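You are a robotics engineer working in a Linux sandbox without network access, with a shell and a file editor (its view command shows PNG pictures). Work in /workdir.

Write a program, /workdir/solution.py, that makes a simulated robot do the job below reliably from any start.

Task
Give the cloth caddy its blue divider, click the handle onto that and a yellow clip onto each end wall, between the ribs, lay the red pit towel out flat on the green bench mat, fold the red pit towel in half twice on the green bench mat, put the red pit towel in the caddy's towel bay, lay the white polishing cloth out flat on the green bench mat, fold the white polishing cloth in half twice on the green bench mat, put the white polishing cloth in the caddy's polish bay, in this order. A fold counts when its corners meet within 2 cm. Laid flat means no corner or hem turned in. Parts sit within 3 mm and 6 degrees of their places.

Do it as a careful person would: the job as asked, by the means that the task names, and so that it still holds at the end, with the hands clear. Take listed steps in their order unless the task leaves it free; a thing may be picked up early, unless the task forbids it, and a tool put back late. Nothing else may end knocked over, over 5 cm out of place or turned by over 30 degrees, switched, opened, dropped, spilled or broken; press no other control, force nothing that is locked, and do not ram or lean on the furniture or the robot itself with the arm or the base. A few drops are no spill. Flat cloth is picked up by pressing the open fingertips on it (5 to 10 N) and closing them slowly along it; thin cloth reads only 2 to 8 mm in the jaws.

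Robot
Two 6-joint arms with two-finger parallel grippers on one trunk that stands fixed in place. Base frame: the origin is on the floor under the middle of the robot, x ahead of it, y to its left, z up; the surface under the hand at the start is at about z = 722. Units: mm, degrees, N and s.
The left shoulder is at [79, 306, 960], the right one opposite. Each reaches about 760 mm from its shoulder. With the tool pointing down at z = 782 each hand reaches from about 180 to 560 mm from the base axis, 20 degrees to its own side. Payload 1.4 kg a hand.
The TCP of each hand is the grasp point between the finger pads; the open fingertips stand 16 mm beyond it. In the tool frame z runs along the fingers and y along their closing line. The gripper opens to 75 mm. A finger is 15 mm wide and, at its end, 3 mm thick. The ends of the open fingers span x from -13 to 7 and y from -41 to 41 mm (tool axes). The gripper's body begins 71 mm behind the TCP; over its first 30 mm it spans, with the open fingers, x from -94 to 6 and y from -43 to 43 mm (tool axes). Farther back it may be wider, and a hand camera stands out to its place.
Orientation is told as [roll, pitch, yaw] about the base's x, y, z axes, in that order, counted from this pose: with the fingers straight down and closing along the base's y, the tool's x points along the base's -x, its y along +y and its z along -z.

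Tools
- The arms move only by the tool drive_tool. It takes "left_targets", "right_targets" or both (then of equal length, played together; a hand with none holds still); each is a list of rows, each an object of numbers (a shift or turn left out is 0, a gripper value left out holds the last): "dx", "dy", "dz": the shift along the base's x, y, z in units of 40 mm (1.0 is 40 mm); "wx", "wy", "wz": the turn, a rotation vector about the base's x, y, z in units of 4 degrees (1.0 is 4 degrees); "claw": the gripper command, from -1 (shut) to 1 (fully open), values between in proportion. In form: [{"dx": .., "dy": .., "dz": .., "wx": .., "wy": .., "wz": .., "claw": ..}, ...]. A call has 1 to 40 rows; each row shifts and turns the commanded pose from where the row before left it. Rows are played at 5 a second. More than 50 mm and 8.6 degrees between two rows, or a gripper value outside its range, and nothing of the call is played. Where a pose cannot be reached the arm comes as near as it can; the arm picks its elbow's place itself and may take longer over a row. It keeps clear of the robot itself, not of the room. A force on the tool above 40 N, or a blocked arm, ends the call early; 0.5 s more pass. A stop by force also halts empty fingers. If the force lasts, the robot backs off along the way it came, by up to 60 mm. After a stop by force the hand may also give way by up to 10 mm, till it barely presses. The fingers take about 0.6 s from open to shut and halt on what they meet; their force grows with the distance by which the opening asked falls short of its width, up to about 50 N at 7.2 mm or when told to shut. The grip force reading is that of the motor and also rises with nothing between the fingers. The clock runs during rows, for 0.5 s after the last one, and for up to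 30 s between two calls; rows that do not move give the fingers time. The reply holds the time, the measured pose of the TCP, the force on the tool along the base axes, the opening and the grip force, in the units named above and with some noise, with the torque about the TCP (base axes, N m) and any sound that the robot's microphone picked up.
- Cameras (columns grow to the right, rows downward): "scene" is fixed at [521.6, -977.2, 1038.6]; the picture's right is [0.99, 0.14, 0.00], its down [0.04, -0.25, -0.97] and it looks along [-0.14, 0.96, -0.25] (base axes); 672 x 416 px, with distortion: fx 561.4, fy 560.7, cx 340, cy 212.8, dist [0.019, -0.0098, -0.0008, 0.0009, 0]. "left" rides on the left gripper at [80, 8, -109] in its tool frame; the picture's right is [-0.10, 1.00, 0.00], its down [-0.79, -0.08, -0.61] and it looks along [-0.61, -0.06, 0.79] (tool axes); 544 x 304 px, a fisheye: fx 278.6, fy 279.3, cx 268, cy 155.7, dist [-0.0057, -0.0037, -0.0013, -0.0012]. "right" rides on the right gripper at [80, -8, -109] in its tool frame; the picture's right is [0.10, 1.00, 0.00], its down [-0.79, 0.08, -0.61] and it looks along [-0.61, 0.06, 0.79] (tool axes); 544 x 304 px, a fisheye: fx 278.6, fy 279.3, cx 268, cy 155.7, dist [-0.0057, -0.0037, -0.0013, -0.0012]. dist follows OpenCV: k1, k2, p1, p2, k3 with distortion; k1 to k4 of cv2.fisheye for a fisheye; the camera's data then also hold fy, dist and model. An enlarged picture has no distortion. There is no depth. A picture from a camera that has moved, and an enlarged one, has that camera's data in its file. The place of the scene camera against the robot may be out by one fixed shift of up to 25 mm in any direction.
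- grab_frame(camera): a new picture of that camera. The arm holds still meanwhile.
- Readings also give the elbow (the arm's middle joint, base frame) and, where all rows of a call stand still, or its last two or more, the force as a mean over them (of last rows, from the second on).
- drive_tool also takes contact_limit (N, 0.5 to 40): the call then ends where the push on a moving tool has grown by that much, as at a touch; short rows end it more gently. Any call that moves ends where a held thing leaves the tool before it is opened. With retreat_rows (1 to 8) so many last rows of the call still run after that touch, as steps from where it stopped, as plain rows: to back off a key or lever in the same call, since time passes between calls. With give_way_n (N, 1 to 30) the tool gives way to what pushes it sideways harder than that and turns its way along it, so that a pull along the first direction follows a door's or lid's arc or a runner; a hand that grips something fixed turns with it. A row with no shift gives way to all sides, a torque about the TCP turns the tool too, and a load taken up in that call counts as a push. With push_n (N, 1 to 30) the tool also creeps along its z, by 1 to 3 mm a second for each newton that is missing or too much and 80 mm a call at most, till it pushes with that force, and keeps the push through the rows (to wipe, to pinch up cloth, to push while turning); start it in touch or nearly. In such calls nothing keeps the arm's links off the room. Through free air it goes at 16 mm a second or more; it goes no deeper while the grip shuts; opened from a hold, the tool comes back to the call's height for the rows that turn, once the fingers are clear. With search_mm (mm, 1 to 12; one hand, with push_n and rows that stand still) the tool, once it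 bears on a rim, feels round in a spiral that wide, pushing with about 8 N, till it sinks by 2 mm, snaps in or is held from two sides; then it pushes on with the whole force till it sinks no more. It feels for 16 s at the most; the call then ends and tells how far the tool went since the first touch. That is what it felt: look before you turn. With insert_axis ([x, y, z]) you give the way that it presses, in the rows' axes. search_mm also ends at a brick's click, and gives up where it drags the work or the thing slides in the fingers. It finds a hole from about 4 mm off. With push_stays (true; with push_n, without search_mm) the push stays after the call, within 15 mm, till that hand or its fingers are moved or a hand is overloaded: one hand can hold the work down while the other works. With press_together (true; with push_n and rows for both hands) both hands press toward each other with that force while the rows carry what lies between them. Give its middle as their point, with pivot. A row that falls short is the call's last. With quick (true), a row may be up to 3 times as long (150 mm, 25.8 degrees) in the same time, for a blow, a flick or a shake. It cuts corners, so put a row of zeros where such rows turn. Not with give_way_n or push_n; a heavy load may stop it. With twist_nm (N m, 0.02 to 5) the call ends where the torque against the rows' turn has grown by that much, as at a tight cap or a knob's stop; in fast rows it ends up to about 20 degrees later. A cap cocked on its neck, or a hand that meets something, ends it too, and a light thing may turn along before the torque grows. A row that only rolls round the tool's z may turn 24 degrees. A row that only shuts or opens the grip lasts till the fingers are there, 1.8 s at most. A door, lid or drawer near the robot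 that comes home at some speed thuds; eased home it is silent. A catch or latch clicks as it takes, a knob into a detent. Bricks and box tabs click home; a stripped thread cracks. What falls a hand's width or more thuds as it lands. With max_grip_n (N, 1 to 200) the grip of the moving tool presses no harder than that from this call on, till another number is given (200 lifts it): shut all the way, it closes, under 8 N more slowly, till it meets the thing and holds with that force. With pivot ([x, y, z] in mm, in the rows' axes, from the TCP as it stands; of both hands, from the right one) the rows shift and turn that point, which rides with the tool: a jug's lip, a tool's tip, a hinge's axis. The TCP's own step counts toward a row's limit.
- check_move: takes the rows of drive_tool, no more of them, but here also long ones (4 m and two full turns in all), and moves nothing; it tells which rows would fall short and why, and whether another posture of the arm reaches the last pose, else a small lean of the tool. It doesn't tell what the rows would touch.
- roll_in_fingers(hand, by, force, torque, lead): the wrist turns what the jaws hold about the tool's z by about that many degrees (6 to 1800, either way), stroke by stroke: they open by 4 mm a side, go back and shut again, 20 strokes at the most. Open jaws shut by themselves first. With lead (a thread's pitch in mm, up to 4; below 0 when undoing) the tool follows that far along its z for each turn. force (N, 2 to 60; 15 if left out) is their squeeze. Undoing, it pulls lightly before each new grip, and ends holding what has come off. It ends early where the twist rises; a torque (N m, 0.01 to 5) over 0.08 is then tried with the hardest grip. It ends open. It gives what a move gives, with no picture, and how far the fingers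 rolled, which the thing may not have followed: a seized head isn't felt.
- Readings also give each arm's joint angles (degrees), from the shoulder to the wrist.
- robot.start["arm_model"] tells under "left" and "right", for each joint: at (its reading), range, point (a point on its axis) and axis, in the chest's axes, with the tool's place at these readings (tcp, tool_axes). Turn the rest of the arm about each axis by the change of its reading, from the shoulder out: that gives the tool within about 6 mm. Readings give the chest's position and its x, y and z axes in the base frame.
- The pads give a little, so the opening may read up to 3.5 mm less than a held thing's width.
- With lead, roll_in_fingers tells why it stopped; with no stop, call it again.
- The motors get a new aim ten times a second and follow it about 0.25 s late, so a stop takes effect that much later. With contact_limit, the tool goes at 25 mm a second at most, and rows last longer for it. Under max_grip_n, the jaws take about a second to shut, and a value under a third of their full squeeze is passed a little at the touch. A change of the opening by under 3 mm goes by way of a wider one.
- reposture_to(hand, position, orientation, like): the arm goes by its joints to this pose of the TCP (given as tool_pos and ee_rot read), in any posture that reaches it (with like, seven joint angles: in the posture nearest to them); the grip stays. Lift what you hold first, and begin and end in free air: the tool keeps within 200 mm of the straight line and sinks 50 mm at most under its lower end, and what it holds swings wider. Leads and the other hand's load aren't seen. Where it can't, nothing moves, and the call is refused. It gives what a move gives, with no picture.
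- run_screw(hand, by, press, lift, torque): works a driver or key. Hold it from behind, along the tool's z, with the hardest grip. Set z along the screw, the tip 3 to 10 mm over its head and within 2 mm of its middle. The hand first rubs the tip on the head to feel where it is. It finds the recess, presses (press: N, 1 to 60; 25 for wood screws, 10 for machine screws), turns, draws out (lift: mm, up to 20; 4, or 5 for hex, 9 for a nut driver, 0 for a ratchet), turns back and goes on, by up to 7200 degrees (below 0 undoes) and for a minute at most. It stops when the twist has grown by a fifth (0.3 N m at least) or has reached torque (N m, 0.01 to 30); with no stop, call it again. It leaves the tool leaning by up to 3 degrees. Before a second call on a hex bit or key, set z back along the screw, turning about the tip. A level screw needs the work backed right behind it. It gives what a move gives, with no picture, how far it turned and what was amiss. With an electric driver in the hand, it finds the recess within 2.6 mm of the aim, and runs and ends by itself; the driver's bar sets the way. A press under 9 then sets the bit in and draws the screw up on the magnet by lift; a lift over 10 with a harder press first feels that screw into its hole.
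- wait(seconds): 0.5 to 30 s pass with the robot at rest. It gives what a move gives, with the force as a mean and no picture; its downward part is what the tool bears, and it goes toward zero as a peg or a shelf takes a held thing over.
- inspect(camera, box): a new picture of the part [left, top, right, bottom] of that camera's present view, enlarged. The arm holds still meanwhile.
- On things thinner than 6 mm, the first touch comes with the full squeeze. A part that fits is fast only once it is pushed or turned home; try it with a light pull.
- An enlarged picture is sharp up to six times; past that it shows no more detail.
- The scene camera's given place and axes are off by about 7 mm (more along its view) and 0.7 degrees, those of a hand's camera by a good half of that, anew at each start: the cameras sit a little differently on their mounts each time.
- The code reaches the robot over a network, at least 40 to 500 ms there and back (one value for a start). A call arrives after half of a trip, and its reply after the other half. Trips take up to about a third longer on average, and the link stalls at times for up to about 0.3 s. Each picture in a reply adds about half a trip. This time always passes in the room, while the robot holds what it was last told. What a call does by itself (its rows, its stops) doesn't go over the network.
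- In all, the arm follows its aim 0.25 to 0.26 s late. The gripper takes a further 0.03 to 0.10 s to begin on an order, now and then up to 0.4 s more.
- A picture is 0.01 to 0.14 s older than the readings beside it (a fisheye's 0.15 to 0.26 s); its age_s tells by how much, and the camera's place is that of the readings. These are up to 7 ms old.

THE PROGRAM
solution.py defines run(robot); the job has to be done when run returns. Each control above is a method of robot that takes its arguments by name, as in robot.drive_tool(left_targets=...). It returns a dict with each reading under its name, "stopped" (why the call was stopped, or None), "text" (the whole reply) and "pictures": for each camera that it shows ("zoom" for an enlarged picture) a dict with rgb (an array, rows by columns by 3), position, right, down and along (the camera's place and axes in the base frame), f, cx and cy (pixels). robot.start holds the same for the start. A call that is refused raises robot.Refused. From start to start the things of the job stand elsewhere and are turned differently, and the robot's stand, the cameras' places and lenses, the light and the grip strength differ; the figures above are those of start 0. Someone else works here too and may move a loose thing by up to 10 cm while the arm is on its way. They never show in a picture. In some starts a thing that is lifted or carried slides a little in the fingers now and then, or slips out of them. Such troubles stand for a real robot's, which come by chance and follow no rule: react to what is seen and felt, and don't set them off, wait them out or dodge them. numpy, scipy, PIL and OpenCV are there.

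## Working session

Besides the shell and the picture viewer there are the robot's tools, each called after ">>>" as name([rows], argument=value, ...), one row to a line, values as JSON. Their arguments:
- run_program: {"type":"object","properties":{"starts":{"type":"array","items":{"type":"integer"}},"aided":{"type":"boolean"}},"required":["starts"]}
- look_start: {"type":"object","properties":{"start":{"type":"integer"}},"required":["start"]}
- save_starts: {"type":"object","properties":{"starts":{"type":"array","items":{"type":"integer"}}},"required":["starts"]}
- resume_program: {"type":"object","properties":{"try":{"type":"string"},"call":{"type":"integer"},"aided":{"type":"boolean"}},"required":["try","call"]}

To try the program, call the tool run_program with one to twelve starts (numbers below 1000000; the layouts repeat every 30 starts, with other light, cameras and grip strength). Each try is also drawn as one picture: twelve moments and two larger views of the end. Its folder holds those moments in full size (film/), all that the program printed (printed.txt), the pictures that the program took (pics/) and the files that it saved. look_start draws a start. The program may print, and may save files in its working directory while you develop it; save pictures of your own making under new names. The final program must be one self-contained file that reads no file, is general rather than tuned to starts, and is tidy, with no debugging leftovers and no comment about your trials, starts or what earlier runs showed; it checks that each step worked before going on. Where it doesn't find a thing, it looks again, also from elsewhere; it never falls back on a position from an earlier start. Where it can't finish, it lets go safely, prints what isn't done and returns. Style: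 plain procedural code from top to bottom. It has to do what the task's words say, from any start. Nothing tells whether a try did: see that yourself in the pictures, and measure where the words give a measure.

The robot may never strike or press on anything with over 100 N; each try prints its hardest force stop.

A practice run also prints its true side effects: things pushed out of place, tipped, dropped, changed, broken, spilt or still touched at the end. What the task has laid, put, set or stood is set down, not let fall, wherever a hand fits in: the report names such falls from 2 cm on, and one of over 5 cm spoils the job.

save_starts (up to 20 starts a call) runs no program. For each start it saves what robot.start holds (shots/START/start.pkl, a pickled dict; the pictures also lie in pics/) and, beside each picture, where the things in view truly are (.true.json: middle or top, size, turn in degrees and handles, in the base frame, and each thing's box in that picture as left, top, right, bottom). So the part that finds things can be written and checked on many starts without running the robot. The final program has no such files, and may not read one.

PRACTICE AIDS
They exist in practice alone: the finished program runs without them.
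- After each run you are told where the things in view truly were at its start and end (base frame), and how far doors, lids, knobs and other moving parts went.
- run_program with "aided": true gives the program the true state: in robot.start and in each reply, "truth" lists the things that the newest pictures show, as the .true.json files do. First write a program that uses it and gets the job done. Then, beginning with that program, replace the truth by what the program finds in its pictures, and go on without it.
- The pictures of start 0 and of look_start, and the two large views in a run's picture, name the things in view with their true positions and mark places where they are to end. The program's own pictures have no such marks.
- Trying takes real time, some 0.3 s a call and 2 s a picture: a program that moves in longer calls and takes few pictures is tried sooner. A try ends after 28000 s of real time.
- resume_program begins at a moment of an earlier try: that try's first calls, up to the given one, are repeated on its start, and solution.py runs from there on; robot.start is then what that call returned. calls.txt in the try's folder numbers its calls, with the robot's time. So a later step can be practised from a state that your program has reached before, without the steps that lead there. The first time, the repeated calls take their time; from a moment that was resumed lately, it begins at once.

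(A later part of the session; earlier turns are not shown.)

```bash
cd /workdir; cat src/a_motion.py
```

```text
"""Assembles the cloth caddy, then lays out, folds and stows the towel and the polishing cloth.

Lengths are in mm, angles in degrees. A pose is a pair (position, rotation matrix) in the base frame.
"""
import re

import cv2
import numpy as np
from scipy.linalg import block_diag
from scipy.spatial.transform import Rotation

# ---------------------------------------------------------------- geometry

UP = np.array([0.0, 0.0, 1.0])
FLAT = np.array([1.0, 1.0, 0.0])
S = {}  # what the program knows at present; filled by begin()


def turn(vector):
    return cv2.Rodrigues(np.radians(np.array(vector, float)))[0]


def yaw(angle):
    return turn([0, 0, angle])


def turn_vector(rotation):
    return Rotation.from_matrix(rotation).as_rotvec(degrees=True)


def length(vector):
    return np.linalg.norm(vector, axis=-1)


def unit(vector):
    vector = np.asarray(vector, float)
    return vector / (length(vector)[..., None] + 1e-12)


def bearing(vector):
    return np.degrees(np.arctan2(vector[1], vector[0]))


def wrap(angle, period=360):
    return (angle + period / 2) % period - period / 2


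def place(pose, points):
    """From a pose's own frame to the frame that the pose is given in."""
    return pose[0] + np.asarray(points, float) @ pose[1].T


def local(pose, points):
    return (np.asarray(points, float) - pose[0]) @ pose[1]


def compose(a, b):
    return place(a, b[0]), a[1] @ b[1]


def invert(pose):
    return -pose[0] @ pose[1], pose[1].T


def raised(pose, height):
    return pose[0] + height * UP, pose[1]


def shifted(pose, shift):
    return pose[0] + shift, pose[1]


def pivoted(pose, point, vector):
    """A pose turned about a point."""
    return point + turn(vector) @ (pose[0] - point), turn(vector) @ pose[1]


def at_height(point, z):
    return np.array([point[0], point[1], z], float)


# ---------------------------------------------------------------- the arms

SIDE = {'left': 1, 'right': -1}
DOWN = np.diag([-1.0, 1.0, -1.0])
TIP = np.array([4.0, 0.0, 16.0])  # the fingertips, in the tool frame
UPPER_ARM, FOREARM, WRIST, ELBOW_BEND = 264.0, 252.2, 74.0, np.radians(13.77)
FLANGE = np.array([44.06, 0.0, 166.3])
JOINT_LOW = np.array([-143, -83, 42, -83, 7, -113])
JOINT_HIGH = np.array([143, 113, 170, 83, 173, 113])
DEAD_BAND = np.array([0.5, 1.1, 0.95, 0.83, 0.84, 0.85])  # how far friction and play keep a joint behind its command
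PLAY = np.array([0.2, 0.06, 0.05, 0.08, 0.12, 0.2])
RATTLE = np.array([0.2, 0.1, 0.1, 0.25, 0.3, 0.3])
STIFFNESS = np.array([80.0, 80.0, 80.0, 10.0, 10.0, 10.0])  # N m per radian
# The room that the robot keeps round an arm, as balls: link (upper arm, forearm, wrist, tool), place on it and radius.
BALLS = np.array([[0, 0, 0, 10, 70], [0, 0, 0, -100, 52], [1, -35, 0, -200, 58], [1, -35, 0, -140, 42], [1, -35, 0, -80, 40],
                  [1, 0, 0, 0, 54], [1, 29, 0, 28, 43], [2, -67, 0, -4, 38], [2, -25, 0, 0, 38], [2, 20, 0, -10, 40],
                  [3, -44, 0, -110, 36], [3, -90, 50, -68, 15], [3, -90, -50, -68, 15], [3, -80, 0, -76, 22], [3, -12, 63, -66, 11],
                  [3, -12, -63, -66, 11], [3, 84, 0, -124, 17], [3, 40, 0, -112, 12], [3, -35, 45, -22, 14], [3, -35, -45, -22, 14],
                  [3, -4, 0, -4, 36]], float)
TABLE = 722.0
CLEAR = TABLE + 128  # a TCP this high passes over everything on the bench

# Calibration, estimated from the pictures. For each arm: joint offsets (6), the camera's shift and turn on its
# mount (6), the arm base's shift and turn (6) and sag (3). For the mat and the caddy: x, y and yaw.
SLOT = {'left': slice(0, 21), 'right': slice(21, 42), 'mat': slice(42, 45), 'caddy': slice(45, 48)}
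ARM_GUESS = np.r_[0, -0.5, 0.2, np.zeros(13), -0.55, 0, 0.04, 0.07, 0.42]
ARM_SPREAD = np.r_[0.6, 0.8, 1, 2.4, 1.4, 2.7, 3, 3, 3.7, [0.35] * 3, 5, 3, 3, 0.3, 0.5, 0.4, 0.03, 0.1, 0.3]


def arm_base(hand):
    return np.array([60.0, 300.0 * SIDE[hand], 960.0])


def forward(hand, joints):
    swing, shoulder, elbow, wrist, roll, spin = np.radians(joints)
    out = np.array([np.cos(swing), np.sin(swing), 0])
    side = np.array([-out[1], out[0], 0])
    pitch = shoulder + elbow + wrist
    links = np.array([UPPER_ARM, FOREARM, WRIST])
    slopes = np.array([shoulder, shoulder + elbow - ELBOW_BEND, pitch])
    centre = arm_base(hand) + out * (20 + links @ np.sin(slopes)) + UP * (links @ np.cos(slopes))
    ahead = out * np.sin(pitch) + UP * np.cos(pitch)
    x = out * np.cos(pitch) - UP * np.sin(pitch)
    y = side * np.sin(roll) - ahead * np.cos(roll)
    rotation = np.column_stack([x * np.cos(spin) + y * np.sin(spin), y * np.cos(spin) - x * np.sin(spin),
                                ahead * np.sin(roll) + side * np.cos(roll)])
    return centre + rotation @ FLANGE, rotation


def inverse(hand, pose):
    """Joint angles for a pose; the elbow comes out straight if the pose is too far away."""
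    centre = pose[0] - pose[1] @ FLANGE - arm_base(hand)
    swing = np.arctan2(centre[1], centre[0])
    out = np.array([np.cos(swing), np.sin(swing), 0])
    side = np.array([-out[1], out[0], 0])
    z = pose[1][:, 2]
    pitch = np.arctan2(z @ out, z[2]) % (2 * np.pi)
    radius, height = centre @ out - 20 - WRIST * np.sin(pitch), centre[2] - WRIST * np.cos(pitch)
    bend = np.arccos(max(-1, min(1, (radius ** 2 + height ** 2 - UPPER_ARM ** 2 - FOREARM ** 2) / (2 * UPPER_ARM * FOREARM))))
    shoulder = np.arctan2(radius, height) - np.arctan2(FOREARM * np.sin(bend), UPPER_ARM + FOREARM * np.cos(bend))
    roll = np.arccos(max(-1, min(1, z @ side)))
    x = out * np.cos(pitch) - UP * np.sin(pitch)
    y = side * np.sin(roll) - (out * np.sin(pitch) + UP * np.cos(pitch)) * np.cos(roll)
    spin = np.arctan2(y @ pose[1][:, 0], x @ pose[1][:, 0])
    return np.degrees([swing, shoulder, bend + ELBOW_BEND, pitch - shoulder - bend - ELBOW_BEND, roll, spin])


def joint_error(errors, joints):
    """By how much the true joint angles exceed the motors' readings."""
    _, shoulder, elbow, wrist, roll, _ = np.radians(joints)
    on_wrist = (0.74 + 0.6 * np.sin(roll)) * np.sin(shoulder + elbow + wrist)
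    on_elbow = on_wrist + 4.5 * np.sin(shoulder + elbow - ELBOW_BEND)
    error = errors[:6].copy()
    error[1:4] += errors[18:21] * [on_elbow + 7.9 * np.sin(shoulder), on_elbow, on_wrist]
    return error


def base_error(hand, errors):
    rotation = turn(errors[15:18])
    shift = errors[12:15] + [4.4 * errors[3], 2.2 * errors[4], 0]  # wrist offsets turn the hand more than they move its tips
    return arm_base(hand) + shift - rotation @ arm_base(hand), rotation


def errors_of(hand):
    return S['calibration'][SLOT[hand]]


def reading(hand):
    rotation = Rotation.from_euler('xyz', S['reply'][hand + '_ee_rot'], degrees=True).as_matrix()
    return np.array(S['reply'][hand + '_tool_pos'], float), rotation @ DOWN


def opening(hand):
    return S['reply'][hand + '_opening']


def true_joints(hand, read, errors):
    joints = inverse(hand, read)
    return joints + joint_error(errors, joints) - PLAY * np.tanh((inverse(hand, S['command'][hand]) - joints) / 0.3)


def true_pose(hand, read, errors):
    return compose(base_error(hand, errors), forward(hand, true_joints(hand, read, errors)))


def tool(hand):
    """Where the TCP truly is."""
    return true_pose(hand, reading(hand), errors_of(hand))


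def joints_for(hand, pose):
    return inverse(hand, compose(invert(base_error(hand, errors_of(hand))), pose))


def pose_at(hand, joints):
    return compose(base_error(hand, errors_of(hand)), forward(hand, joints))


def goal(hand):
    """Where the TCP will be after the moves planned so far."""
    return pose_at(hand, S['goal'][hand])


def reserve(hand, pose):
    """The least distance of a joint from the end of its useful range; below zero the pose is out of reach."""
    joints = joints_for(hand, pose)
    return min((joints - JOINT_LOW).min(), (JOINT_HIGH - joints).min())


def arm_balls(hand, joints):
    """The centres of the balls that fill an arm."""
    swing, shoulder, elbow, wrist = joints[:4]
    point, links = arm_base(hand) + 20 * yaw(swing)[:, 0], []
    for span, slope in ((UPPER_ARM, shoulder), (FOREARM, shoulder + elbow - np.degrees(ELBOW_BEND)), (WRIST, shoulder + elbow + wrist)):
        rotation = yaw(swing) @ turn([0, slope, 0])
        point = point + span * rotation[:, 2]
        links.append((point, rotation))
    links.append(forward(hand, joints))
    return np.vstack([place(link, BALLS[BALLS[:, 0] == index, 1:4]) for index, link in enumerate(links)])


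def balls_at(hand, pose):
    joints = joints_for(hand, pose)
    return arm_balls(hand, joints - joint_error(errors_of(hand), joints))


def arms_apart(left, right):
    """The gaps between all balls of the left arm and all of the right."""
    return length(left[..., :, None, :] - right[..., None, :, :]) - BALLS[:, 4:] - BALLS[:, 4]


def trunk_room(balls):
    """How far an arm stays from the robot's trunk and the beam that crosses it."""
    beam = length(np.maximum(np.abs(balls - [0, 0, 831.5]) - [162, 420, 29.5], 0)) - BALLS[:, 4] - 10 * (BALLS[:, 1] > 80)
    return min(beam[2:].min(), length(np.maximum(np.abs(balls[0, :2]) - [62, 90], 0)) - BALLS[0, 4])


def aim(point, heading, tilt):
    """The pose with the fingertips at a point, leaning so that they point along a heading, with the jaws level."""
    rotation = yaw(heading) @ turn([0, -tilt, 0]) @ DOWN
    return point - rotation @ TIP, rotation


def outward(hand, point):
    return bearing(point - arm_base(hand))


def leaning(hand, point, rotation):
    """The pose with the fingertips at a point that the arm reaches with the least lean and spin away from a rotation."""
    across, poses = yaw(outward(hand, point))[:, 1], []
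    for lean in sorted(range(-60, 90, 3), key=abs):
        turned = turn(-lean * across) @ rotation
        spin = S['goal'][hand][5] + wrap(joints_for(hand, (point - turned @ TIP, turned))[5] - S['goal'][hand][5])
        turned = turned @ yaw(np.clip(spin, -104, 104) - spin)
        poses.append((point - turned @ TIP, turned))
        if reserve(hand, poses[-1]) > 4:
            return poses[-1]
    return max(poses, key=lambda pose: reserve(hand, pose))


def reach(hand, point, tilt=0):
    return leaning(hand, point, aim(point, outward(hand, point), tilt)[1])


# ---------------------------------------------------------------- moving

def forget_command(hand):
    """After a stop the robot takes the place where the hand stands as its new command."""
    S['command'][hand] = reading(hand)
    S['goal'][hand] = true_joints(hand, reading(hand), errors_of(hand))
    S['lead'][hand], S['trim'][hand] = np.zeros(6), np.zeros(6)
    S['push'][hand] = np.zeros(3)


def levers(hand, joints, point=TIP):
    """How a point of the tool moves with each joint, in mm a degree."""
    at = place(forward(hand, joints), point)
    return np.array([place(forward(hand, joints + step), point) - at for step in np.eye(6) * 0.01]) / 0.01


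def queue_row(hand):
    """Queues the command that takes the joints to their goal against friction and makes them give the push."""
    joints = S['goal'][hand]
    command = joints - joint_error(errors_of(hand), joints) + S['lead'][hand] + S['trim'][hand]
    if S['push'][hand].any():
        torques = np.degrees(levers(hand, joints)) @ S['push'][hand] / 1000
        command += np.degrees(torques / STIFFNESS)
    S['queue'][hand].append((forward(hand, np.clip(command, JOINT_LOW - [4, 4, 20, 4, 4, 4], JOINT_HIGH + 4)), S['claw'][hand]))


def route(hand, pose, count):
    """Joint angles along the straight line to a pose, or straight through joint space if that line can't be held."""
    start, first, last = goal(hand), S['goal'][hand], joints_for(hand, pose)
    swing = turn_vector(pose[1] @ start[1].T)
    shares = np.arange(count + 1) / count
    path = np.array([joints_for(hand, (start[0] + share * (pose[0] - start[0]), turn(share * swing) @ start[1])) for share in shares])
    low, high = np.min([JOINT_LOW, first, last], 0) - 2, np.max([JOINT_HIGH, first, last], 0) + 2
    if (path < low).any() or (path > high).any() or np.abs(np.diff(path, axis=0)).max() > 30:
        path = first + shares[:, None] * (last - first)
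    return path[1:]


def rows_needed(hand, pose, step):
    swing = max(length(turn_vector(pose[1] @ goal(hand)[1].T)), abs(joints_for(hand, pose)[5] - S['goal'][hand][5]) * 0.8)
    return int(max(length(pose[0] - goal(hand)[0]) / step, swing / 7)) + 1


def plan(hand, pose=None, claw=None, step=35, rows=None, push=None):
    """Queues a move (step: mm a row). The opening and the force on what the tips touch change evenly along it."""
    pose = pose or goal(hand)
    count = rows or rows_needed(hand, pose, step)
    for index, joints in enumerate(route(hand, pose, count)):
        S['lead'][hand] = np.clip(S['lead'][hand] + (joints - S['goal'][hand]) * DEAD_BAND / 0.2, -DEAD_BAND, DEAD_BAND)
        S['goal'][hand] = joints
        if claw is not None:
            S['claw'][hand] += (claw - S['claw'][hand]) / (count - index)
        if push is not None:
            S['push'][hand] = S['push'][hand] + (push - S['push'][hand]) / (count - index)
        queue_row(hand)


def pause(hand, rows):
    for _ in range(rows):
        queue_row(hand)


def plan_together(poses, step=35, **options):
    """Queues moves of one or both hands that begin and end at the same time."""
    longest = max(len(queue) for queue in S['queue'].values())
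    count = max(rows_needed(hand, pose, step) for hand, pose in poses.items())
    for hand, pose in poses.items():
        pause(hand, longest - len(S['queue'][hand]))
        plan(hand, pose, rows=count, **options)


def stagger():
    """Delays one hand's queued moves by as few rows as keep the arms apart."""
    if not all(S['queue'].values()):
        return
    rows = {hand: [(S['command'][hand], S['queue'][hand][0][1])] + S['queue'][hand] for hand in SIDE}
    left, right = (np.array([arm_balls(hand, inverse(hand, pose)) for pose, _ in rows[hand]]) for hand in SIDE)
    room, ticks, best = arms_apart(left[:, None], right).min(axis=(2, 3)), np.arange(len(left) + len(right)), (-np.inf, 0)
    for delay in range(-len(left), len(right) + 1):
        gaps = room[np.clip(ticks - max(delay, 0), 0, len(left) - 1), np.clip(ticks + min(delay, 0), 0, len(right) - 1)]
        best = max(best, (min(gaps.min(), 35) - 0.3 * abs(delay), delay))
    for hand in SIDE:
        S['queue'][hand][:0] = rows[hand][:1] * max(0, best[1] * SIDE[hand])


def send(queues):
    """Turns commanded poses into rows and runs them. Gives how many of the poses were reached."""
    rows, origins = {hand: [] for hand in queues}, []
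    for index in range(max(len(queue) for queue in queues.values())):
        steps = {}
        for hand, queue in queues.items():
            pose, claw = queue[min(index, len(queue) - 1)]
            steps[hand] = pose[0] - S['command'][hand][0], turn_vector(pose[1] @ S['command'][hand][1].T), claw
            S['command'][hand] = pose
        parts = 1 + int(max(max(length(shift) / 49.5, length(swing) / 8.5) for shift, swing, _ in steps.values()))
        origins += [index] * parts
        for hand, (shift, swing, claw) in steps.items():
            values = np.r_[shift / 40 / parts, swing / 4 / parts, np.clip(claw / 37.5 - 1, -1, 1)]
            rows[hand] += [dict(zip(('dx', 'dy', 'dz', 'wx', 'wy', 'wz', 'claw'), values.tolist()))] * parts
    for first in range(0, len(origins), 40):
        reply = S['reply'] = S['robot'].drive_tool(max_grip_n=S['squeeze'], **{hand + '_targets': rows[hand][first:first + 40] for hand in queues})
        S['snaps'] += 'snap' in reply['text'] or 'click' in reply['text']
        if reply['stopped'] or 'out of reach' in reply['text']:
            for hand in SIDE if reply['stopped'] else queues:
                forget_command(hand)
            S['adrift'] = set() if reply['stopped'] else S['adrift'] | set(queues)
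            row = re.search(r'row (\d+)', reply['stopped'] or '')
            return origins[min(first + (int(row[1]) - 1 if row else 0), len(origins) - 1)]
    return origins[-1] + 1


def play():
    """Runs the queued moves. Tells whether they ran to their end.

    Cloth that settles in the jaws is often reported as lost, so that stop only counts while a part is held."""
    queues = {hand: queue for hand, queue in S['queue'].items() if queue}
    planned = {key: dict(S[key]) for key in ('goal', 'lead', 'trim', 'push')}
    S['queue'] = {hand: [] for hand in SIDE}
    for _ in range(5) if queues else ():
        S.update({key: dict(value) for key, value in planned.items()})
        done = send(queues)
        if done == max(len(queue) for queue in queues.values()):
            return True
        if S['held'] or 'left the tool' not in (S['reply']['stopped'] or ''):
            break
        queues = {hand: queue[min(done, len(queue) - 1):] for hand, queue in queues.items()}
    return not queues


def renew_commands():
    """After a move that fell short the robot's command is unknown: gives it anew for hands that stand in free air."""
    for hand in [hand for hand in S['adrift'] if reading(hand)[0][2] > CLEAR - 20]:
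        position, rotation = S['command'][hand]
        try:
            S['reply'] = S['robot'].reposture_to(hand=hand, position=position.tolist(), like=list(S['reply'][hand + '_joint angles']),
                                                 orientation=Rotation.from_matrix(rotation @ DOWN).as_euler('xyz', degrees=True).tolist())
            S['adrift'].discard(hand)
        except S['robot'].Refused:
            continue


def travel(hand, pose, claw=None, height=CLEAR):
    """Queues a move that rises clear, crosses over and comes down to a pose."""
    start = goal(hand)
    if length((pose[0] - start[0]) * FLAT) > 12 or length(turn_vector(pose[1] @ start[1].T)) > 10:
        if start[0][2] < height - 5:
            plan(hand, raised(start, height - start[0][2]))
            pause(hand, 1)
        S['trim'][hand] = np.zeros(6)
        plan(hand, raised(pose, max(0, height - pose[0][2])), claw, step=42)
    plan(hand, pose, claw, step=25)


def tips(hand):
    return place(tool(hand), TIP)


def relax(hand):
    """Queues a row that takes all force off the hand where it stands."""
    S['goal'][hand] = joints_for(hand, tool(hand))
    S['lead'][hand], S['trim'][hand], S['push'][hand] = np.zeros(6), np.zeros(6), np.zeros(3)
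    queue_row(hand)


def dip(hand, depth, rows):
    """Queues a move down by the shoulder alone, which leaves the other joints as they stand."""
    change = -depth / levers(hand, S['goal'][hand])[1, 2]
    S['lead'][hand][1] = np.sign(change) * DEAD_BAND[1]
    for _ in range(rows):
        S['goal'][hand] = S['goal'][hand] + [0, change / rows, 0, 0, 0, 0]
        queue_row(hand)


def hover(hand, pose, height):
    """Queues a move to where a dip by a height ends in a pose."""
    target = joints_for(hand, pose)
    target[1] += height / levers(hand, target)[1, 2]
    plan(hand, pose_at(hand, target), step=7)
    pause(hand, 1)


def line_up(hand, pose, point=TIP, tolerance=0.9):
    """Lets the wrist make up for the other joints' friction, until a dip would take a point of the tool to its place in a pose.

    Tells whether it stood nearly right from the first."""
    target = joints_for(hand, pose)
    lever = levers(hand, target, point)
    sway = length(lever - lever[1] * lever[:, 2:] / lever[1, 2])
    urge, misses = np.zeros(6), []
    while play() and len(misses) < 5:
        joints = joints_for(hand, tool(hand))
        steps = np.linalg.solve(lever[[1, 3, 4]].T, (target - joints) @ lever)[1:]
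        misses.append((np.abs(steps) * sway[3:5]).max())
        note('line', steps * sway[3:5])
        if misses[-1] <= tolerance + 0.3 * (len(misses) == 1):
            return len(misses) == 1
        for joint, step in zip((3, 4), steps):
            if abs(step) * sway[joint] > tolerance:
                way = np.sign(step)
                urge[joint] = urge[joint] * 1.3 + 0.14 * way if urge[joint] * way > 0 else 0.01 * way
                S['lead'][hand][joint] = way * DEAD_BAND[joint]
                S['trim'][hand][joint] = np.clip(joints[joint] + step + urge[joint] - S['goal'][hand][joint], -3.5, 3.5)
        pause(hand, 1)
    return False
```

```bash
cd /workdir; sed -n 1,520p src/d_cloth.py
```

```text
# ---------------------------------------------------------------- seeing cloth

CELL = 1.5  # the size of a pixel in a cloth's map
EAST, NORTH = np.array([1.0, 0.0, 0.0]), np.array([0.0, 1.0, 0.0])
V = dict(grasp=56, depth=56, shift=1, comb=8, hold=32, slope=0.45)
# Layer: how high one layer lies. Shadow: the contrast at a layer's edge. Aim: how far beyond the middle each hand pinches for the
# first fold. Skew: where the bottom corners should lie from the top ones after it, since thick layers shift in the second fold.
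# Bite: how far the flap of the second fold unrolls beyond the fingertips.
TOWEL = {'name': 'red pit towel', 'colour': 'red', 'bay': 'towel', 'side': 260.0, 'layer': 6.0, 'springy': True, 'shadow': 0.08,
         'aim': (-5, -11), 'skew': [[-8, -7], [4, -7]], 'bite': 49}
POLISHER = {'name': 'white polishing cloth', 'colour': 'white', 'bay': 'polish', 'side': 258.0, 'layer': 2.0, 'springy': False, 'shadow': 0.04,
            'aim': (-2, -9), 'skew': [[0, -2], [0, -2]], 'bite': 43}


def on_mat(x, y, height=0.0):
    return place(frame('mat'), [x, y, MAT_TOP + height])


def work_spot():
    """The place on the mat for the middle of an open cloth, where both hands reach it best."""
    return on_mat(np.clip(418 - frame('mat')[0][0], -24, 24), 8)


def cloth_evidence(view, cloth, grid):
    """Above zero where the line of sight to a point of a grid meets the cloth."""
    evidence = sample(tint(view, cloth['colour']), project(view, grid))
    behind = sight_crossing(view, grid, TABLE)
    evidence[local(frame('mat'), behind)[..., 0] < -MAT[0] / 2 - 28] = -1
    evidence[over_caddy(view, grid, RIM, 9) | over_caddy(view, grid, TABLE, 7)] = -1
    if cloth['colour'] == 'white':
        evidence[sample(np.float32(cover(view, place(S['holder'][0], box_corners(S['holder'][1])))), project(view, grid)) > 0] = -1
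    return evidence


def map_cloth(view, cloth, centre):
    """The cloth as a view shows it from above: its outline, its area and each point's depth inside it. None if it isn't there."""
    grid = ground(centre, 330, CELL)
    evidence = cloth_evidence(view, cloth, grid)
    wood = np.uint8((sample(tint(view, 'wood'), project(view, grid)) > 0) | (sample(tint(view, 'green'), project(view, grid)) > 0))
    wood = cv2.morphologyEx(wood, cv2.MORPH_OPEN, np.ones((7, 7)))
    if not wood.any():
        return None
    bench = cv2.fillConvexPoly(np.zeros_like(wood), cv2.convexHull(cv2.findNonZero(wood)), 1)
    mask = cv2.morphologyEx(np.uint8(evidence > 0) * bench, cv2.MORPH_OPEN, cv2.getStructuringElement(cv2.MORPH_CROSS, (3, 3)))
    contours = cv2.findContours(cv2.morphologyEx(mask, cv2.MORPH_CLOSE, np.ones((5, 5))), cv2.RETR_EXTERNAL, cv2.CHAIN_APPROX_NONE)[0]
    contour = max(contours, key=cv2.contourArea, default=None)
    if contour is None or cv2.contourArea(contour) * CELL ** 2 < 0.1 * cloth['side'] ** 2:
        return None
    mask = cv2.drawContours(np.zeros_like(mask), [contour], 0, 1, -1)
    outline = grid[contour[::-1, 0, 1], contour[::-1, 0, 0]]
    outline = (np.roll(outline, 1, 0) + 2 * outline + np.roll(outline, -1, 0)) / 4
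    run = np.r_[0, np.cumsum(length(np.diff(outline, axis=0)))]
    outline = np.column_stack([np.interp(np.arange(run[-1]), run, axis) for axis in outline.T])
    unseen = cv2.dilate(np.uint8(np.isnan(evidence)), np.ones((5, 5)))
    light = cv2.GaussianBlur(np.log(np.nan_to_num(sample(view['rgb'].sum(2), project(view, grid))) + 10), (0, 0), 0.7)
    return {'grid': grid, 'depth': cv2.distanceTransform(mask, cv2.DIST_L2, 5) * CELL, 'outline': outline, 'view': view,
            'creases': cv2.morphologyEx(light, cv2.MORPH_BLACKHAT, np.ones((7, 7))),
            'middle': grid[mask > 0].mean(0), 'open': mask.sum() * (CELL / cloth['side']) ** 2, 'whole': (unseen & mask).sum() < 12}


def depth_at(shape, points):
    cells = np.clip(((points - shape['grid'][0, 0])[..., :2] / CELL).round().astype(int), 0, len(shape['grid']) - 1)
    return shape['depth'][cells[..., 1], cells[..., 0]]


def see_cloth(cloth, near, layers=1):
    """Maps the cloth from above with the right camera, searching the bench for it if need be."""
    for centre in [near, on_mat(70, -250), on_mat(0, 0), on_mat(230, -120), on_mat(-60, -280)]:
        shape = None
        for height in (435 - 45 * layers, 420, 460):
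            park('left')
            travel('right', sight_pose('right', centre, height, slant=0.13 if layers == 1 else 0.2), 75)
            stagger()
            view = look('right', BELOW)
            loosen('mat', 0.5)
            locate(view, 7, ('mat',), 0.4)
            shape = map_cloth(view, cloth, at_height(centre, MAT_TOP + 1 + layers * cloth['layer'] / 2))
            if not shape or shape['whole'] and length((shape['middle'] - centre) * FLAT) < 110:
                break
            centre = at_height(shape['middle'], MAT_TOP)
        if shape:
            note_shape(cloth, shape)
            return shape
    raise RuntimeError(f"the {cloth['name']} was not found")


def bends(outline, reach):
    """By how much the outline turns at each point, judged over a length to either side."""
    before, after = outline - np.roll(outline, reach, 0), np.roll(outline, -reach, 0) - outline
    return wrap(bearing(after.T) - bearing(before.T))


def cloth_tips(shape):
    """The outline's points, each with how much it looks like one of the cloth's own corners, from 0 to 1."""
    outline = shape['outline']
    near, far = bends(outline, 8), bends(outline, 26)
    strength, found = near + far, []
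    for index in np.argsort(-strength):
        if strength[index] < 65 or len(found) == 7:
            break
        if all(abs(wrap(index - tip['index'], len(outline))) > 24 for tip in found):
            creases = shape['creases'][(length(shape['grid'] - outline[index]) < 50) & (shape['depth'] > 5)]
            roughness = np.sqrt(creases @ creases / (len(creases) + 1))
            odds = np.exp(0.063 * min(near[index], 85) - 0.02 * abs(far[index] - 90) - 5) / (roughness + 0.01) ** 0.65
            found.append({'index': index, 'point': outline[index], 'likeness': odds / (1 + odds),
                          'inward': unit(outline[index - 26] + outline[(index + 26) % len(outline)] - 2 * outline[index])})
    return found


def four_sides(shape, ahead=EAST):
    """The corners of the four-sided figure that best follows the outline, and how far the outline strays from it.

    Facing ahead, the corners run: far left, near left, near right, far right."""
    outline = shape['outline']
    corners = np.c_[cv2.boxPoints(cv2.minAreaRect(np.float32(outline[:, :2]))), [MAT_TOP] * 4]
    corners = corners[np.argsort(bearing((corners - corners.mean(0)).T))]
    corners = max((np.roll(corners, shift, 0) for shift in range(4)), key=lambda order: unit(order[0] - order[1]) @ ahead)
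    for _ in range(3):
        ways = np.roll(corners, -1, 0) - corners
        across = np.cross(unit(ways)[:, None], outline - corners[:, None])[..., 2]
        along = ((outline - corners[:, None]) * ways[:, None]).sum(2) / length(ways)[:, None] ** 2
        lines = []
        for side in range(4):
            points = outline[(np.abs(across).argmin(0) == side) & (np.abs(along[side] - 0.5) < 0.42), :2]
            if len(points) < 10:
                return corners, np.inf
            dx, dy, x, y = cv2.fitLine(np.float32(points), cv2.DIST_HUBER, 0, 0.01, 0.01)[:, 0]
            lines.append([dy, -dx, dx * y - dy * x])
        crossings = np.cross(np.roll(lines, 1, 0), lines).astype(float)
        if np.abs(crossings[:, 2]).min() < 0.5:
            return corners, np.inf
        corners = np.c_[crossings[:, :2] / crossings[:, 2:], [MAT_TOP] * 4]
    blunt = length((outline - corners[:, None]) * FLAT).min(1).max()
    return corners, max(np.abs(across).min(0).max(), 0.7 * blunt)


def outermost(shape, corners):
    """The points of the outline that reach farthest toward the corners of a four-sided figure."""
    outward = unit(corners - np.roll(corners, 1, 0)) + unit(corners - np.roll(corners, -1, 0))
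    return shape['outline'][(shape['outline'] @ outward.T).argmax(0)]


def sides_of(corners):
    return length(np.roll(corners, -1, 0) - corners)


def look_closer(shape, point, radius):
    """An enlarged picture of the cloth round a point, from where the right hand stands. It is taken again while it is washed out."""
    ray, lens, views = local(compose(tool('right'), S['mount']['right']), point), S['lens'], []
    half = lens['f'] * np.arctan(radius / length(ray))
    x, y = np.clip([lens['cx'], lens['cy']] + lens['f'] * np.arctan2(length(ray[:2]), ray[2]) * unit(ray[:2]), [half, 8], [543 - half, 295])
    while len(views) < 4 and (not views or views[-1][0] > 247):
        view = look('right', [int(x - half), int(y - 8), int(x + half), int(y + 8)])
        views.append((np.percentile(np.nan_to_num(sample(view['rgb'].mean(2), project(view, shape['grid'])))[shape['depth'] > 0], 70), view))
    return min(views, key=lambda taken: taken[0])[1]


def border_of(colours, inward):
    """For rows of colours that cross from the mat onto cloth, the column where the cloth begins. Inward: about how far in each one lies."""
    red, green, _ = np.median(colours[np.abs(inward - 6) < 2], 0) + np.median(colours[np.abs(inward + 6) < 2], 0)
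    outside = np.where(np.abs(inward) > 7, inward < 0, colours[..., 0] * green < colours[..., 1] * red)
    return np.cumsum(outside - 0.5, 1).argmax(1)


def top_edge(view, shape, cloth, start, end, most):
    """Follows a side of folded cloth counterclockwise. Gives points of the outline, and of the top layer's edge, which shows by its shadow."""
    along, depths = unit(end - start), np.arange(-36, 70, 0.5)
    line = start + np.arange(6, length(end - start) - 5)[:, None] * along
    grid = line[:, None] + depths[:, None] * np.cross(UP, along)
    colours = cv2.blur(np.nan_to_num(sample(view['rgb'], project(view, grid))), (1, 5))[2::4]
    border = depths[border_of(colours, depths - depths[(depth_at(shape, grid[2::4]) > 0).argmax(1), None])]
    inset, light = depths - border[:, None], cv2.GaussianBlur(np.log(colours @ np.float32([2, 0, 1]) + 30), (7, 1), 1)
    sharp, soft = (np.roll(light, -span, 1) - np.roll(light, span, 1) for span in (3, 9))
    trough = 2 * np.roll(cv2.morphologyEx(light, cv2.MORPH_BLACKHAT, np.ones((1, 21))), 3, 1) + (inset > 6)
    steps = np.clip(np.minimum(sharp - np.maximum(soft, 0) / 3, trough) / cloth['shadow'], -0.3, 1) - inset / 300 - np.maximum(inset - most, 0) / 25
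    scores = cv2.blur(cv2.dilate(np.where(inset < 2.5, 0.4 * (inset > -1.5), steps), np.ones((1, 5))), (3, 1))
    share, curves = np.linspace(0, 1, len(border)), np.mgrid[-24:58:1.0, -24:58:1.0, -9:10:1.5].reshape(3, -1).T  # both ends and the bow
    curves = curves[(np.abs(curves[:, 0] - curves[:, 1]) < 8 + len(border)) & (np.abs(curves[:, 2]) < len(border) / 6)]
    paths = curves @ [1 - share, share, 4 * share * (1 - share)]
    totals = scores[np.arange(len(border)), (2 * (paths - depths[0])).round().astype(int)].mean(1) - np.abs(curves[:, 2]) / 250
    return [line[2::4] + np.outer(path, np.cross(UP, along)) for path in (border, np.maximum(border, paths[totals.argmax()]))]


def hems(view, shape, cloth, ahead):
    """The top and the bottom hem of cloth folded once, each as its right and its left corner. Ahead: from the fold to the hems.

    Where the top half hides the bottom hem, that is placed by the length of cloth left for it."""
    corners = four_sides(shape, ahead)[0] + 1.5 * cloth['layer'] * UP
    pose = (corners[0] + corners[3]) / 2, yaw(bearing(corners[0] - corners[3]) - 90)
    border, reaches, margins = local(pose, shape['outline']), [], []
    excess = np.maximum(np.ptp(border[:, :2], axis=0) * [2, 1] - cloth['side'], 0)
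    outline, edge = local(pose, top_edge(view, shape, cloth, corners[3], corners[0], excess[0] + 16))
    ends = np.percentile(border[border[:, 0] > -70, 1], [2, 98])
    for y in ends + [20, -20]:
        near = np.argsort(np.abs(edge[:, 1] - y))[:5]
        reaches.append(np.median(edge[near, 0]))
        shown, width = np.median((outline - edge)[near, 0]), reaches[-1] - border[np.abs(border[:, 1] - y) < 8, 0].min()
        margins.append(shown if shown > 2 else min(0, cloth['side'] - cloth['layer'] - 2 * width))
    sides = [local(pose, top_edge(view, shape, cloth, corners[side], corners[side + 1], excess[1] + 6))[..., 1] for side in (0, 2)]
    shown = sum(np.median((outer - inner)[part]) for (outer, inner), part in zip(sides, (slice(4, 14), slice(-14, -4))))
    slip = 0.16 * (margins[0] - margins[1]) + np.clip(shown, -excess[1] - 1, excess[1] + 1)
    top = np.c_[reaches, ends - [min(slip, 0), max(slip, 0)], [0, 0]]
    return place(pose, top), place(pose, top + np.c_[margins, [slip, slip], [0, 0]])


def loose_corners(view, shape, cloth, way):
    """Of cloth folded twice: the top layer's corner, and the two points beside it where the layers below reach farthest."""
    corners = four_sides(shape, way)[0] + (3 * cloth['layer'] + 4) * UP
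    pose = corners[3], yaw(bearing(way))
    side = local(pose, top_edge(view, shape, cloth, corners[3] + 85 * unit(corners[2] - corners[3]), corners[3] + 10 * unit(corners[2] - corners[3]), 30))
    end = local(pose, top_edge(view, shape, cloth, corners[3], corners[3] + 50 * unit(corners[0] - corners[3]), 40))
    top = np.zeros(3)
    for _ in range(3):
        top[0] = np.interp(top[1] + 4, end[1, :, 1], end[1, :, 0])
        top[1] = np.interp(top[0] - 4, side[1, :, 0], side[1, :, 1])
    outline = local(pose, shape['outline'])
    outline = outline[(outline[:, 0] > top[0] - 6) & (outline[:, 1] < top[1] + 30)]
    return place(pose, [top, *outline[(outline @ np.array([[1, -0.4, 0], [0.4, -1, 0]]).T).argmax(0)]] if len(outline) else [top] * 3)


# ---------------------------------------------------------------- holding cloth

def obstacles():
    return caddy_walls() + fitted_parts() + [S['holder']]


def strain(hand, pose, shape, boxes):
    """A cost that grows as a pose nears the arm's limits, the robot's trunk or a thing on the bench. Also gives the arm's balls."""
    balls, points = balls_at(hand, pose), place(pose, shape)
    room = clearance(points, boxes) if points[:, 2].min() < TABLE + 90 else 99
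    return max(0, 3 - reserve(hand, pose)) ** 2 + max(0, 14 - trunk_room(balls)) ** 2 + 4 * max(0, 7 - room) ** 2, balls


def crowding(left, right):
    return (np.maximum(0, 26 - arms_apart(left, right)) ** 3).sum(axis=(-1, -2)) ** (2 / 3) / 3


def upper_hand(hand, gap):
    points = hand_points(hand, gap)
    return points[points[:, 2] < 2][::2]


def touches(hand, inner, outer):
    """The ways to set the open fingertips down on two points, each with its cost."""
    gap, found = length(outer - inner) - 3, []
    shape, boxes = upper_hand(hand, gap), obstacles()
    for side in (1, -1):
        across = side * unit(outer - inner)
        down = unit(across * across[2] - UP)
        for tilt in (0, 12, 22, 30, 36, 40, 44, 48, 52, -12, -24):
            rotation = turn(-tilt * across) @ np.column_stack([np.cross(across, down), across, down])
            pose = (inner + outer) / 2 - rotation @ TIP, rotation
            if reserve(hand, pose) > -6:
                cost, balls = strain(hand, pose, shape, boxes)
                if cost < 90:
                    found.append({'hand': hand, 'inner': inner, 'outer': outer, 'side': side, 'pose': pose, 'gap': gap,
                                  'cost': cost / 20 + max(tilt, -2 * tilt) / 30, 'balls': balls + (inner - outer) * [0.6, 0.6, 0]})
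    return found


def best_pair(lefts, rights):
    """The cheapest pinch for each hand such that the arms stay apart, and their cost."""
    if not lefts or not rights:
        return np.inf, None
    lefts, rights = (sorted(found, key=lambda pinch: pinch['cost'])[:70] for found in (lefts, rights))
    balls, costs = np.array([pinch['balls'] for pinch in rights]), np.array([pinch['cost'] for pinch in rights])
    gaps = np.array([arms_apart(pinch['balls'], balls).min(axis=(1, 2)) for pinch in lefts])
    costs = np.where(gaps > 12, (np.maximum(0, 45 - gaps) / 14) ** 2 + costs + [[pinch['cost']] for pinch in lefts], np.inf)
    left, right = np.unravel_index(costs.argmin(), costs.shape)
    return costs.min(), [lefts[left], rights[right]] if costs.min() < np.inf else None


def roomy(ends, gap=24, now=True):
    """Poses with the fingertips at the given points, turned from the given rotations as far as makes room. Also gives the strain left."""
    poses = {hand: leaning(hand, *ends[hand]) for hand in ends}
    shapes, boxes = {hand: upper_hand(hand, max(gap, S['claw'][hand])) for hand in ends}, obstacles()
    states = {hand: strain(hand, poses[hand], shapes[hand], boxes) if hand in ends else (0, balls_at(hand, goal(hand) if now else parking(hand))) for hand in SIDE}
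    cost = states['left'][0] + states['right'][0] + crowding(states['left'][1], states['right'][1])
    for _ in range(30):
        best = cost - 2, None, None
        for hand in ends if cost > 4 else ():
            for axis in np.r_[np.eye(3), -np.eye(3)]:
                pose = pivoted(poses[hand], ends[hand][0], 4 * axis)
                trial = dict(states, **{hand: strain(hand, pose, shapes[hand], boxes)})
                total = trial['left'][0] + trial['right'][0] + crowding(trial['left'][1], trial['right'][1])
                if total < best[0]:
                    best = total, dict(poses, **{hand: pose}), trial
        if not best[1]:
            break
        cost, poses, states = best
    return poses, cost


def carry_cloth(ends, step=35, claw=None, push=None):
    """Queues straight moves of the fingertips to points; each hand takes up the given rotation as nearly as it can."""
    last, _ = roomy(ends)
    count = max(rows_needed(hand, last[hand], step) for hand in ends)
    longest = max(len(queue) for queue in S['queue'].values())
    for hand in ends:
        pause(hand, longest - len(S['queue'][hand]))
    for rest in range(count, 0, -1):
        poses = last if rest == 1 else roomy({hand: (((rest - 1) * place(goal(hand), TIP) + ends[hand][0]) / rest,
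                                                     pose_at(hand, ((rest - 1) * S['goal'][hand] + joints_for(hand, last[hand])) / rest)[1]) for hand in ends})[0]
        for hand, pose in poses.items():
            plan(hand, pose, None if claw is None else S['claw'][hand] + (claw - S['claw'][hand]) / rest, rows=1,
                 push=None if push is None else S['push'][hand] + (push - S['push'][hand]) / rest)


def shift_hands(hands, shift, step=35, **options):
    carry_cloth({hand: (place(goal(hand), TIP) + shift, goal(hand)[1]) for hand in hands}, step, **options)


def has_cloth(hand):
    return 1.3 < opening(hand) < 30 and S['reply'][hand + '_grasp_force'] > 4


def approach(pinches):
    """Brings the open hands over their pinches, and a hand that has none out of the way. Tells whether they got there."""
    poses = {pinch['hand']: pinch['pose'] for pinch in pinches}
    apart = {hand: pivoted(raised(pose, 105), arm_base(hand), 7 * SIDE[hand] * (len(poses) - 1) * UP) for hand, pose in poses.items()}
    ends = {hand: (place(pose, TIP), pose[1]) for hand, pose in apart.items()}
    above = roomy(ends)[0] if len(ends) == 2 else {hand: leaning(hand, *end) for hand, end in ends.items()}
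    for pinch in pinches:
        travel(pinch['hand'], above[pinch['hand']], pinch['gap'])
    for hand in SIDE.keys() - poses.keys():
        park(hand)
    stagger()
    for height, step in ((66, 30), (26, 22), (12, 8)):
        carry_cloth({hand: (place(pose, TIP) + height * UP, pose[1]) for hand, pose in poses.items()}, step)
    plan_together({hand: raised(pose, 10) for hand, pose in poses.items()})
    return play()


def press_on(pinches, exact):
    """Queues setting the fingertips down on the cloth, from just over their places."""
    for pinch in pinches:
        hand, pose = pinch['hand'], pinch['pose']
        if exact:
            hover(hand, pose, 9)
            line_up(hand, pose, tolerance=1.1)
        else:
            plan(hand, shifted(pose, 0.6 * (place(pose, TIP) - tips(hand)).clip(-6, 6) * FLAT), rows=2)
    for pinch in pinches:
        hand, level = pinch['hand'], place(pinch['pose'], TIP)[2]
        if exact:
            dip(hand, tips(hand)[2] - level, 2)
        plan(hand, raised(goal(hand), 0.6 * (MAT_TOP - level)), rows=2, push=-pinch.get('force', 6) * UP)


def pinch_up(pinches, exact=False):
    """Presses the open fingertips on the cloth, closes them along it and lifts a little. Tells whether every hand has cloth."""
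    todo = pinches if approach(pinches) else []
    for again in range(2) if todo else ():
        if again:
            todo = [dict(pinch, force=9, pose=shifted(pinch['pose'], 5 * pinch['inward'])) for pinch in todo]
            for pinch in todo:
                plan(pinch['hand'], claw=min(75, pinch['gap'] + 14), rows=2)
                plan(pinch['hand'], raised(pinch['pose'], 22), rows=2)
            play()
        press_on(todo, exact)
        for pinch in todo:
            hand = pinch['hand']
            plan(hand, shifted(goal(hand), pinch['shift'] * (pinch['inner'] - pinch['outer']) * FLAT / 2), 0, rows=int(3 + todo[0]['gap'] / 8))
            pause(hand, 2)
        play()
        note_pinch('shut', todo)
        for pinch in todo:
            relax(pinch['hand'])
            plan(pinch['hand'], raised(goal(pinch['hand']), 16), rows=2)
        play()
        note_pinch('lifted', todo)
        todo = [pinch for pinch in pinches if not has_cloth(pinch['hand'])]
        if not todo:
            return True
    drop_cloth([pinch['hand'] for pinch in pinches])
    return False


def drop_cloth(hands, gap=26, away=np.zeros(3)):
    """Opens hands that hold cloth close over the bench, brushes the pinched-up ridge over along a way, and lifts them."""
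    for hand in hands:
        plan(hand, claw=max(gap, opening(hand) + 14 * has_cloth(hand)), rows=2)
        pause(hand, 1)
    shift_hands(hands, 0.7 * away, 10)
    shift_hands(hands, 0.3 * away + 14 * UP, 12)
    for _ in range(3):
        shift_hands(hands, 50 * UP, 26, claw=max(gap, 44))
        if play():
            break


def put_back(hands):
    """Lowers whatever cloth hangs from the hands onto the mat and lets go."""
    middle = np.mean([tips(hand) for hand in hands], 0)
    holding = np.mean([tips(hand) for hand in hands if has_cloth(hand)] or [middle], 0)
    shift_hands(hands, at_height(work_spot() + [-40, 0, 0], max(middle[2], MAT_TOP + 200)) - (middle + holding) / 2, 25)
    play()
    shift_hands(hands, (MAT_TOP + 45 - min(tips(hand)[2] for hand in hands)) * UP, 25)
    play()
    drop_cloth(hands, 40)


def carried(hands):
    """Runs the queued carrying. If it is cut short, sets the cloth down on the mat and tells so."""
    if play():
        return True
    put_back(hands)
    return False


def upright(rotation):
    """The rotation with its lean taken out."""
    return turn(unit(np.cross(rotation[:, 2], -UP)) * np.degrees(np.arccos(np.clip(-rotation[2, 2], -1, 1)))) @ rotation


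def lay(ends, way, drop, drag):
    """Lays cloth that hangs by a drop down along a way, so that the fingertips end as given (point, rotation)."""
    for back, height, step in ((drop + drag, drop + 30, 35), (drop + drag, drop + 16, 5), (drop + drag - 60, drop - 22, 22), (30, 42, 26), (0, 0, 16)):
        carry_cloth({hand: (at_height(point - way * back, max(MAT_TOP + height, point[2])), rotation) for hand, (point, rotation) in ends.items()}, step)
    return carried(list(ends))


def smooth_out(pinch, way, level, force, share):
    """Undoes a pinch that has been brought just over its place: the fingers open along the cloth while the hand goes on by a share of that."""
    hand, gap = pinch['hand'], min(75, pinch['gap'] + 6)
    note_held('placed', [pinch])
    carry_cloth({hand: (at_height(place(goal(hand), TIP), level), goal(hand)[1])}, 7, push=-force * UP)
    out = goal(hand)[1][:, 1] * pinch['side'] * FLAT
    shift_hands([hand], (out - 2 * min(0, out @ way) * way) * share * gap, 5, claw=gap)
    shift_hands([hand], 5 * UP, push=np.zeros(3))
    drop_cloth([hand], gap)


# ---------------------------------------------------------------- laying cloth out flat

def pinch_point(shape, target, across, margin):
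    """The point nearest to a target at which both open fingertips stand on the cloth, or None."""
    points = ground(at_height(target, MAT_TOP), 39 + length(across), CELL).reshape(-1, 3)
    points = points[np.minimum(depth_at(shape, points + across), depth_at(shape, points - across)) >= margin]
    return points[length(points - target).argmin()] if len(points) else None


def tip_pinches(hand, shape, tip, margin=7):
    """The ways for a hand to pinch up a tip of the cloth. The jaws close along a hem: a pinch along the diagonal kinks a corner."""
    found = []
    for angle in range(-75, 91, 15):
        across = yaw(angle) @ tip['inward'] * 23
        point = pinch_point(shape, tip['point'], across, margin)
        for pinch in [] if point is None else touches(hand, point + across, point - across):
            found.append(dict(pinch, tip=tip['point'], inward=tip['inward'], shift=min(1, 1.4 * np.cos(np.radians(angle))),
                              cost=pinch['cost'] + (length(point - tip['point']) - 5) / 15 + max(0, 30 - abs(angle)) / 8))
    return found


def cheapest(cloth, pinches):
    if not pinches:
        raise RuntimeError(f"the {cloth['name']} lies out of reach")
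    return min(pinches, key=lambda pinch: pinch['cost'])


def pull_in(cloth, shape):
    """Draws the cloth's nearest corner onto the mat, where the left hand reaches it."""
    pinch = cheapest(cloth, [dict(pinch, cost=pinch['cost'] - 5 * tip['likeness'] - pinch['shift'] + length(tip['point'] - on_mat(0, 400)) / 25)
                             for tip in cloth_tips(shape) for pinch in tip_pinches('right', shape, tip)])
    target = on_mat(np.clip(local(frame('mat'), pinch['inner'])[0] / 2 - 65, -80, 50), 20, 14)
    way = unit((target - pinch['inner']) * FLAT)
    rotation = yaw(np.clip(wrap(bearing(way) - bearing(-pinch['inward'])), -60, 60)) @ upright(pinch['pose'][1])
    if pinch_up([pinch]):
        shift_hands(['right'], 25 * UP + 25 * way)
        carry_cloth({'right': (target - 30 * way + 15 * UP, rotation)}, 30)
        carry_cloth({'right': (target, rotation)}, 16)
        if carried(['right']):
            smooth_out(pinch, way, MAT_TOP + 3, 2, 0.5)


def drag_out(cloth, shape, corner=None):
    """Lifts the cloth by one tip with the right hand and trails it out across the mat. A corner hangs lowest and lands first.

    Given a corner of folded cloth, it pinches well inside of that, where only the top layer comes up."""
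    tips_seen = cloth_tips(shape) if corner is None else sorted(cloth_tips(shape), key=lambda tip: length(tip['point'] - corner))[:1]
    pinch = cheapest(cloth, [dict(pinch, cost=pinch['cost'] - 4 * tip['likeness'] - pinch['shift'] - length(tip['point'] - shape['middle']) / 25)
                             for tip in tips_seen for pinch in tip_pinches('right', shape, tip, 7 if corner is None else 22)])
    if corner is not None:
        pinch.update(pose=raised(pinch['pose'], cloth['layer'] / shape['open']), force=3.5)
    if not pinch_up([pinch]):
        return
    way = frame('mat')[1] @ yaw(-38)[:, 0]
    rotation = yaw(wrap(bearing(way) - bearing(pinch['inward']), 180)) @ upright(pinch['pose'][1])
    carry_cloth({'right': (at_height((pinch['tip'] + shape['middle']) / 2, MAT_TOP + 290), upright(pinch['pose'][1]))})
    if lay({'right': (work_spot() + 175 * way + 18 * UP, rotation)}, way, 1.41 * cloth['side'] - 50, 10):
        drop_cloth(['right'], 36, 22 * way)


def hem_merit(cloth, shape, tips_seen, first, second):
    """How likely two tips are to be the ends of one hem, and how clean and long that is."""
    count, apart = len(shape['outline']), length(first['point'] - second['point'])
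    arc, share = wrap(second['index'] - first['index'], count), apart / cloth['side']
    between = sum(tip['likeness'] for tip in tips_seen if 0 < wrap(tip['index'] - first['index'], count) / arc < 1)
    corners = first['likeness'] * second['likeness'] + 0.25 * max(first['likeness'], second['likeness'])
    return corners * np.interp(share, [0.3, 0.9, 0.99, 1.05, 1.2, 1.5], [0.25, 0.75, 1, 1, 0.1, 0.05]) / (between + min(abs(arc) / apart, 2))


def choose_corners(cloth, shape):
    """The pinches on the two tips that are likeliest to be the ends of one hem, or None."""
    tips_seen = cloth_tips(shape)
    note_tips(cloth, tips_seen)
    pairs = [(hem_merit(cloth, shape, tips_seen, left, right), left, right) for left in tips_seen for right in tips_seen
             if length(left['point'] - right['point']) > 95 and abs(wrap(bearing(left['point'] - right['point']) - 110)) < 100]
    best, ways = (0.02, None), {}
    for merit, left, right in sorted(pairs, key=lambda pair: -pair[0]):
        if merit <= best[0]:
            break
        line, options = unit(left['point'] - right['point']), []
        for hand, tip in zip(SIDE, (left, right)):
            if (hand, tip['index']) not in ways:
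                ways[hand, tip['index']] = tip_pinches(hand, shape, tip)
            options.append([])
            for pinch in ways[hand, tip['index']]:
                spin = wrap(bearing(-pinch['pose'][1][:, 0]) + 90 - bearing(line) - outward(hand, work_spot() + 115 * SIDE[hand] * NORTH))
                options[-1].append(dict(pinch, cost=pinch['cost'] + 4 * (pinch['pose'][1][:, 1] @ line) ** 2 + max(0, abs(spin) - 102) / 15))
```

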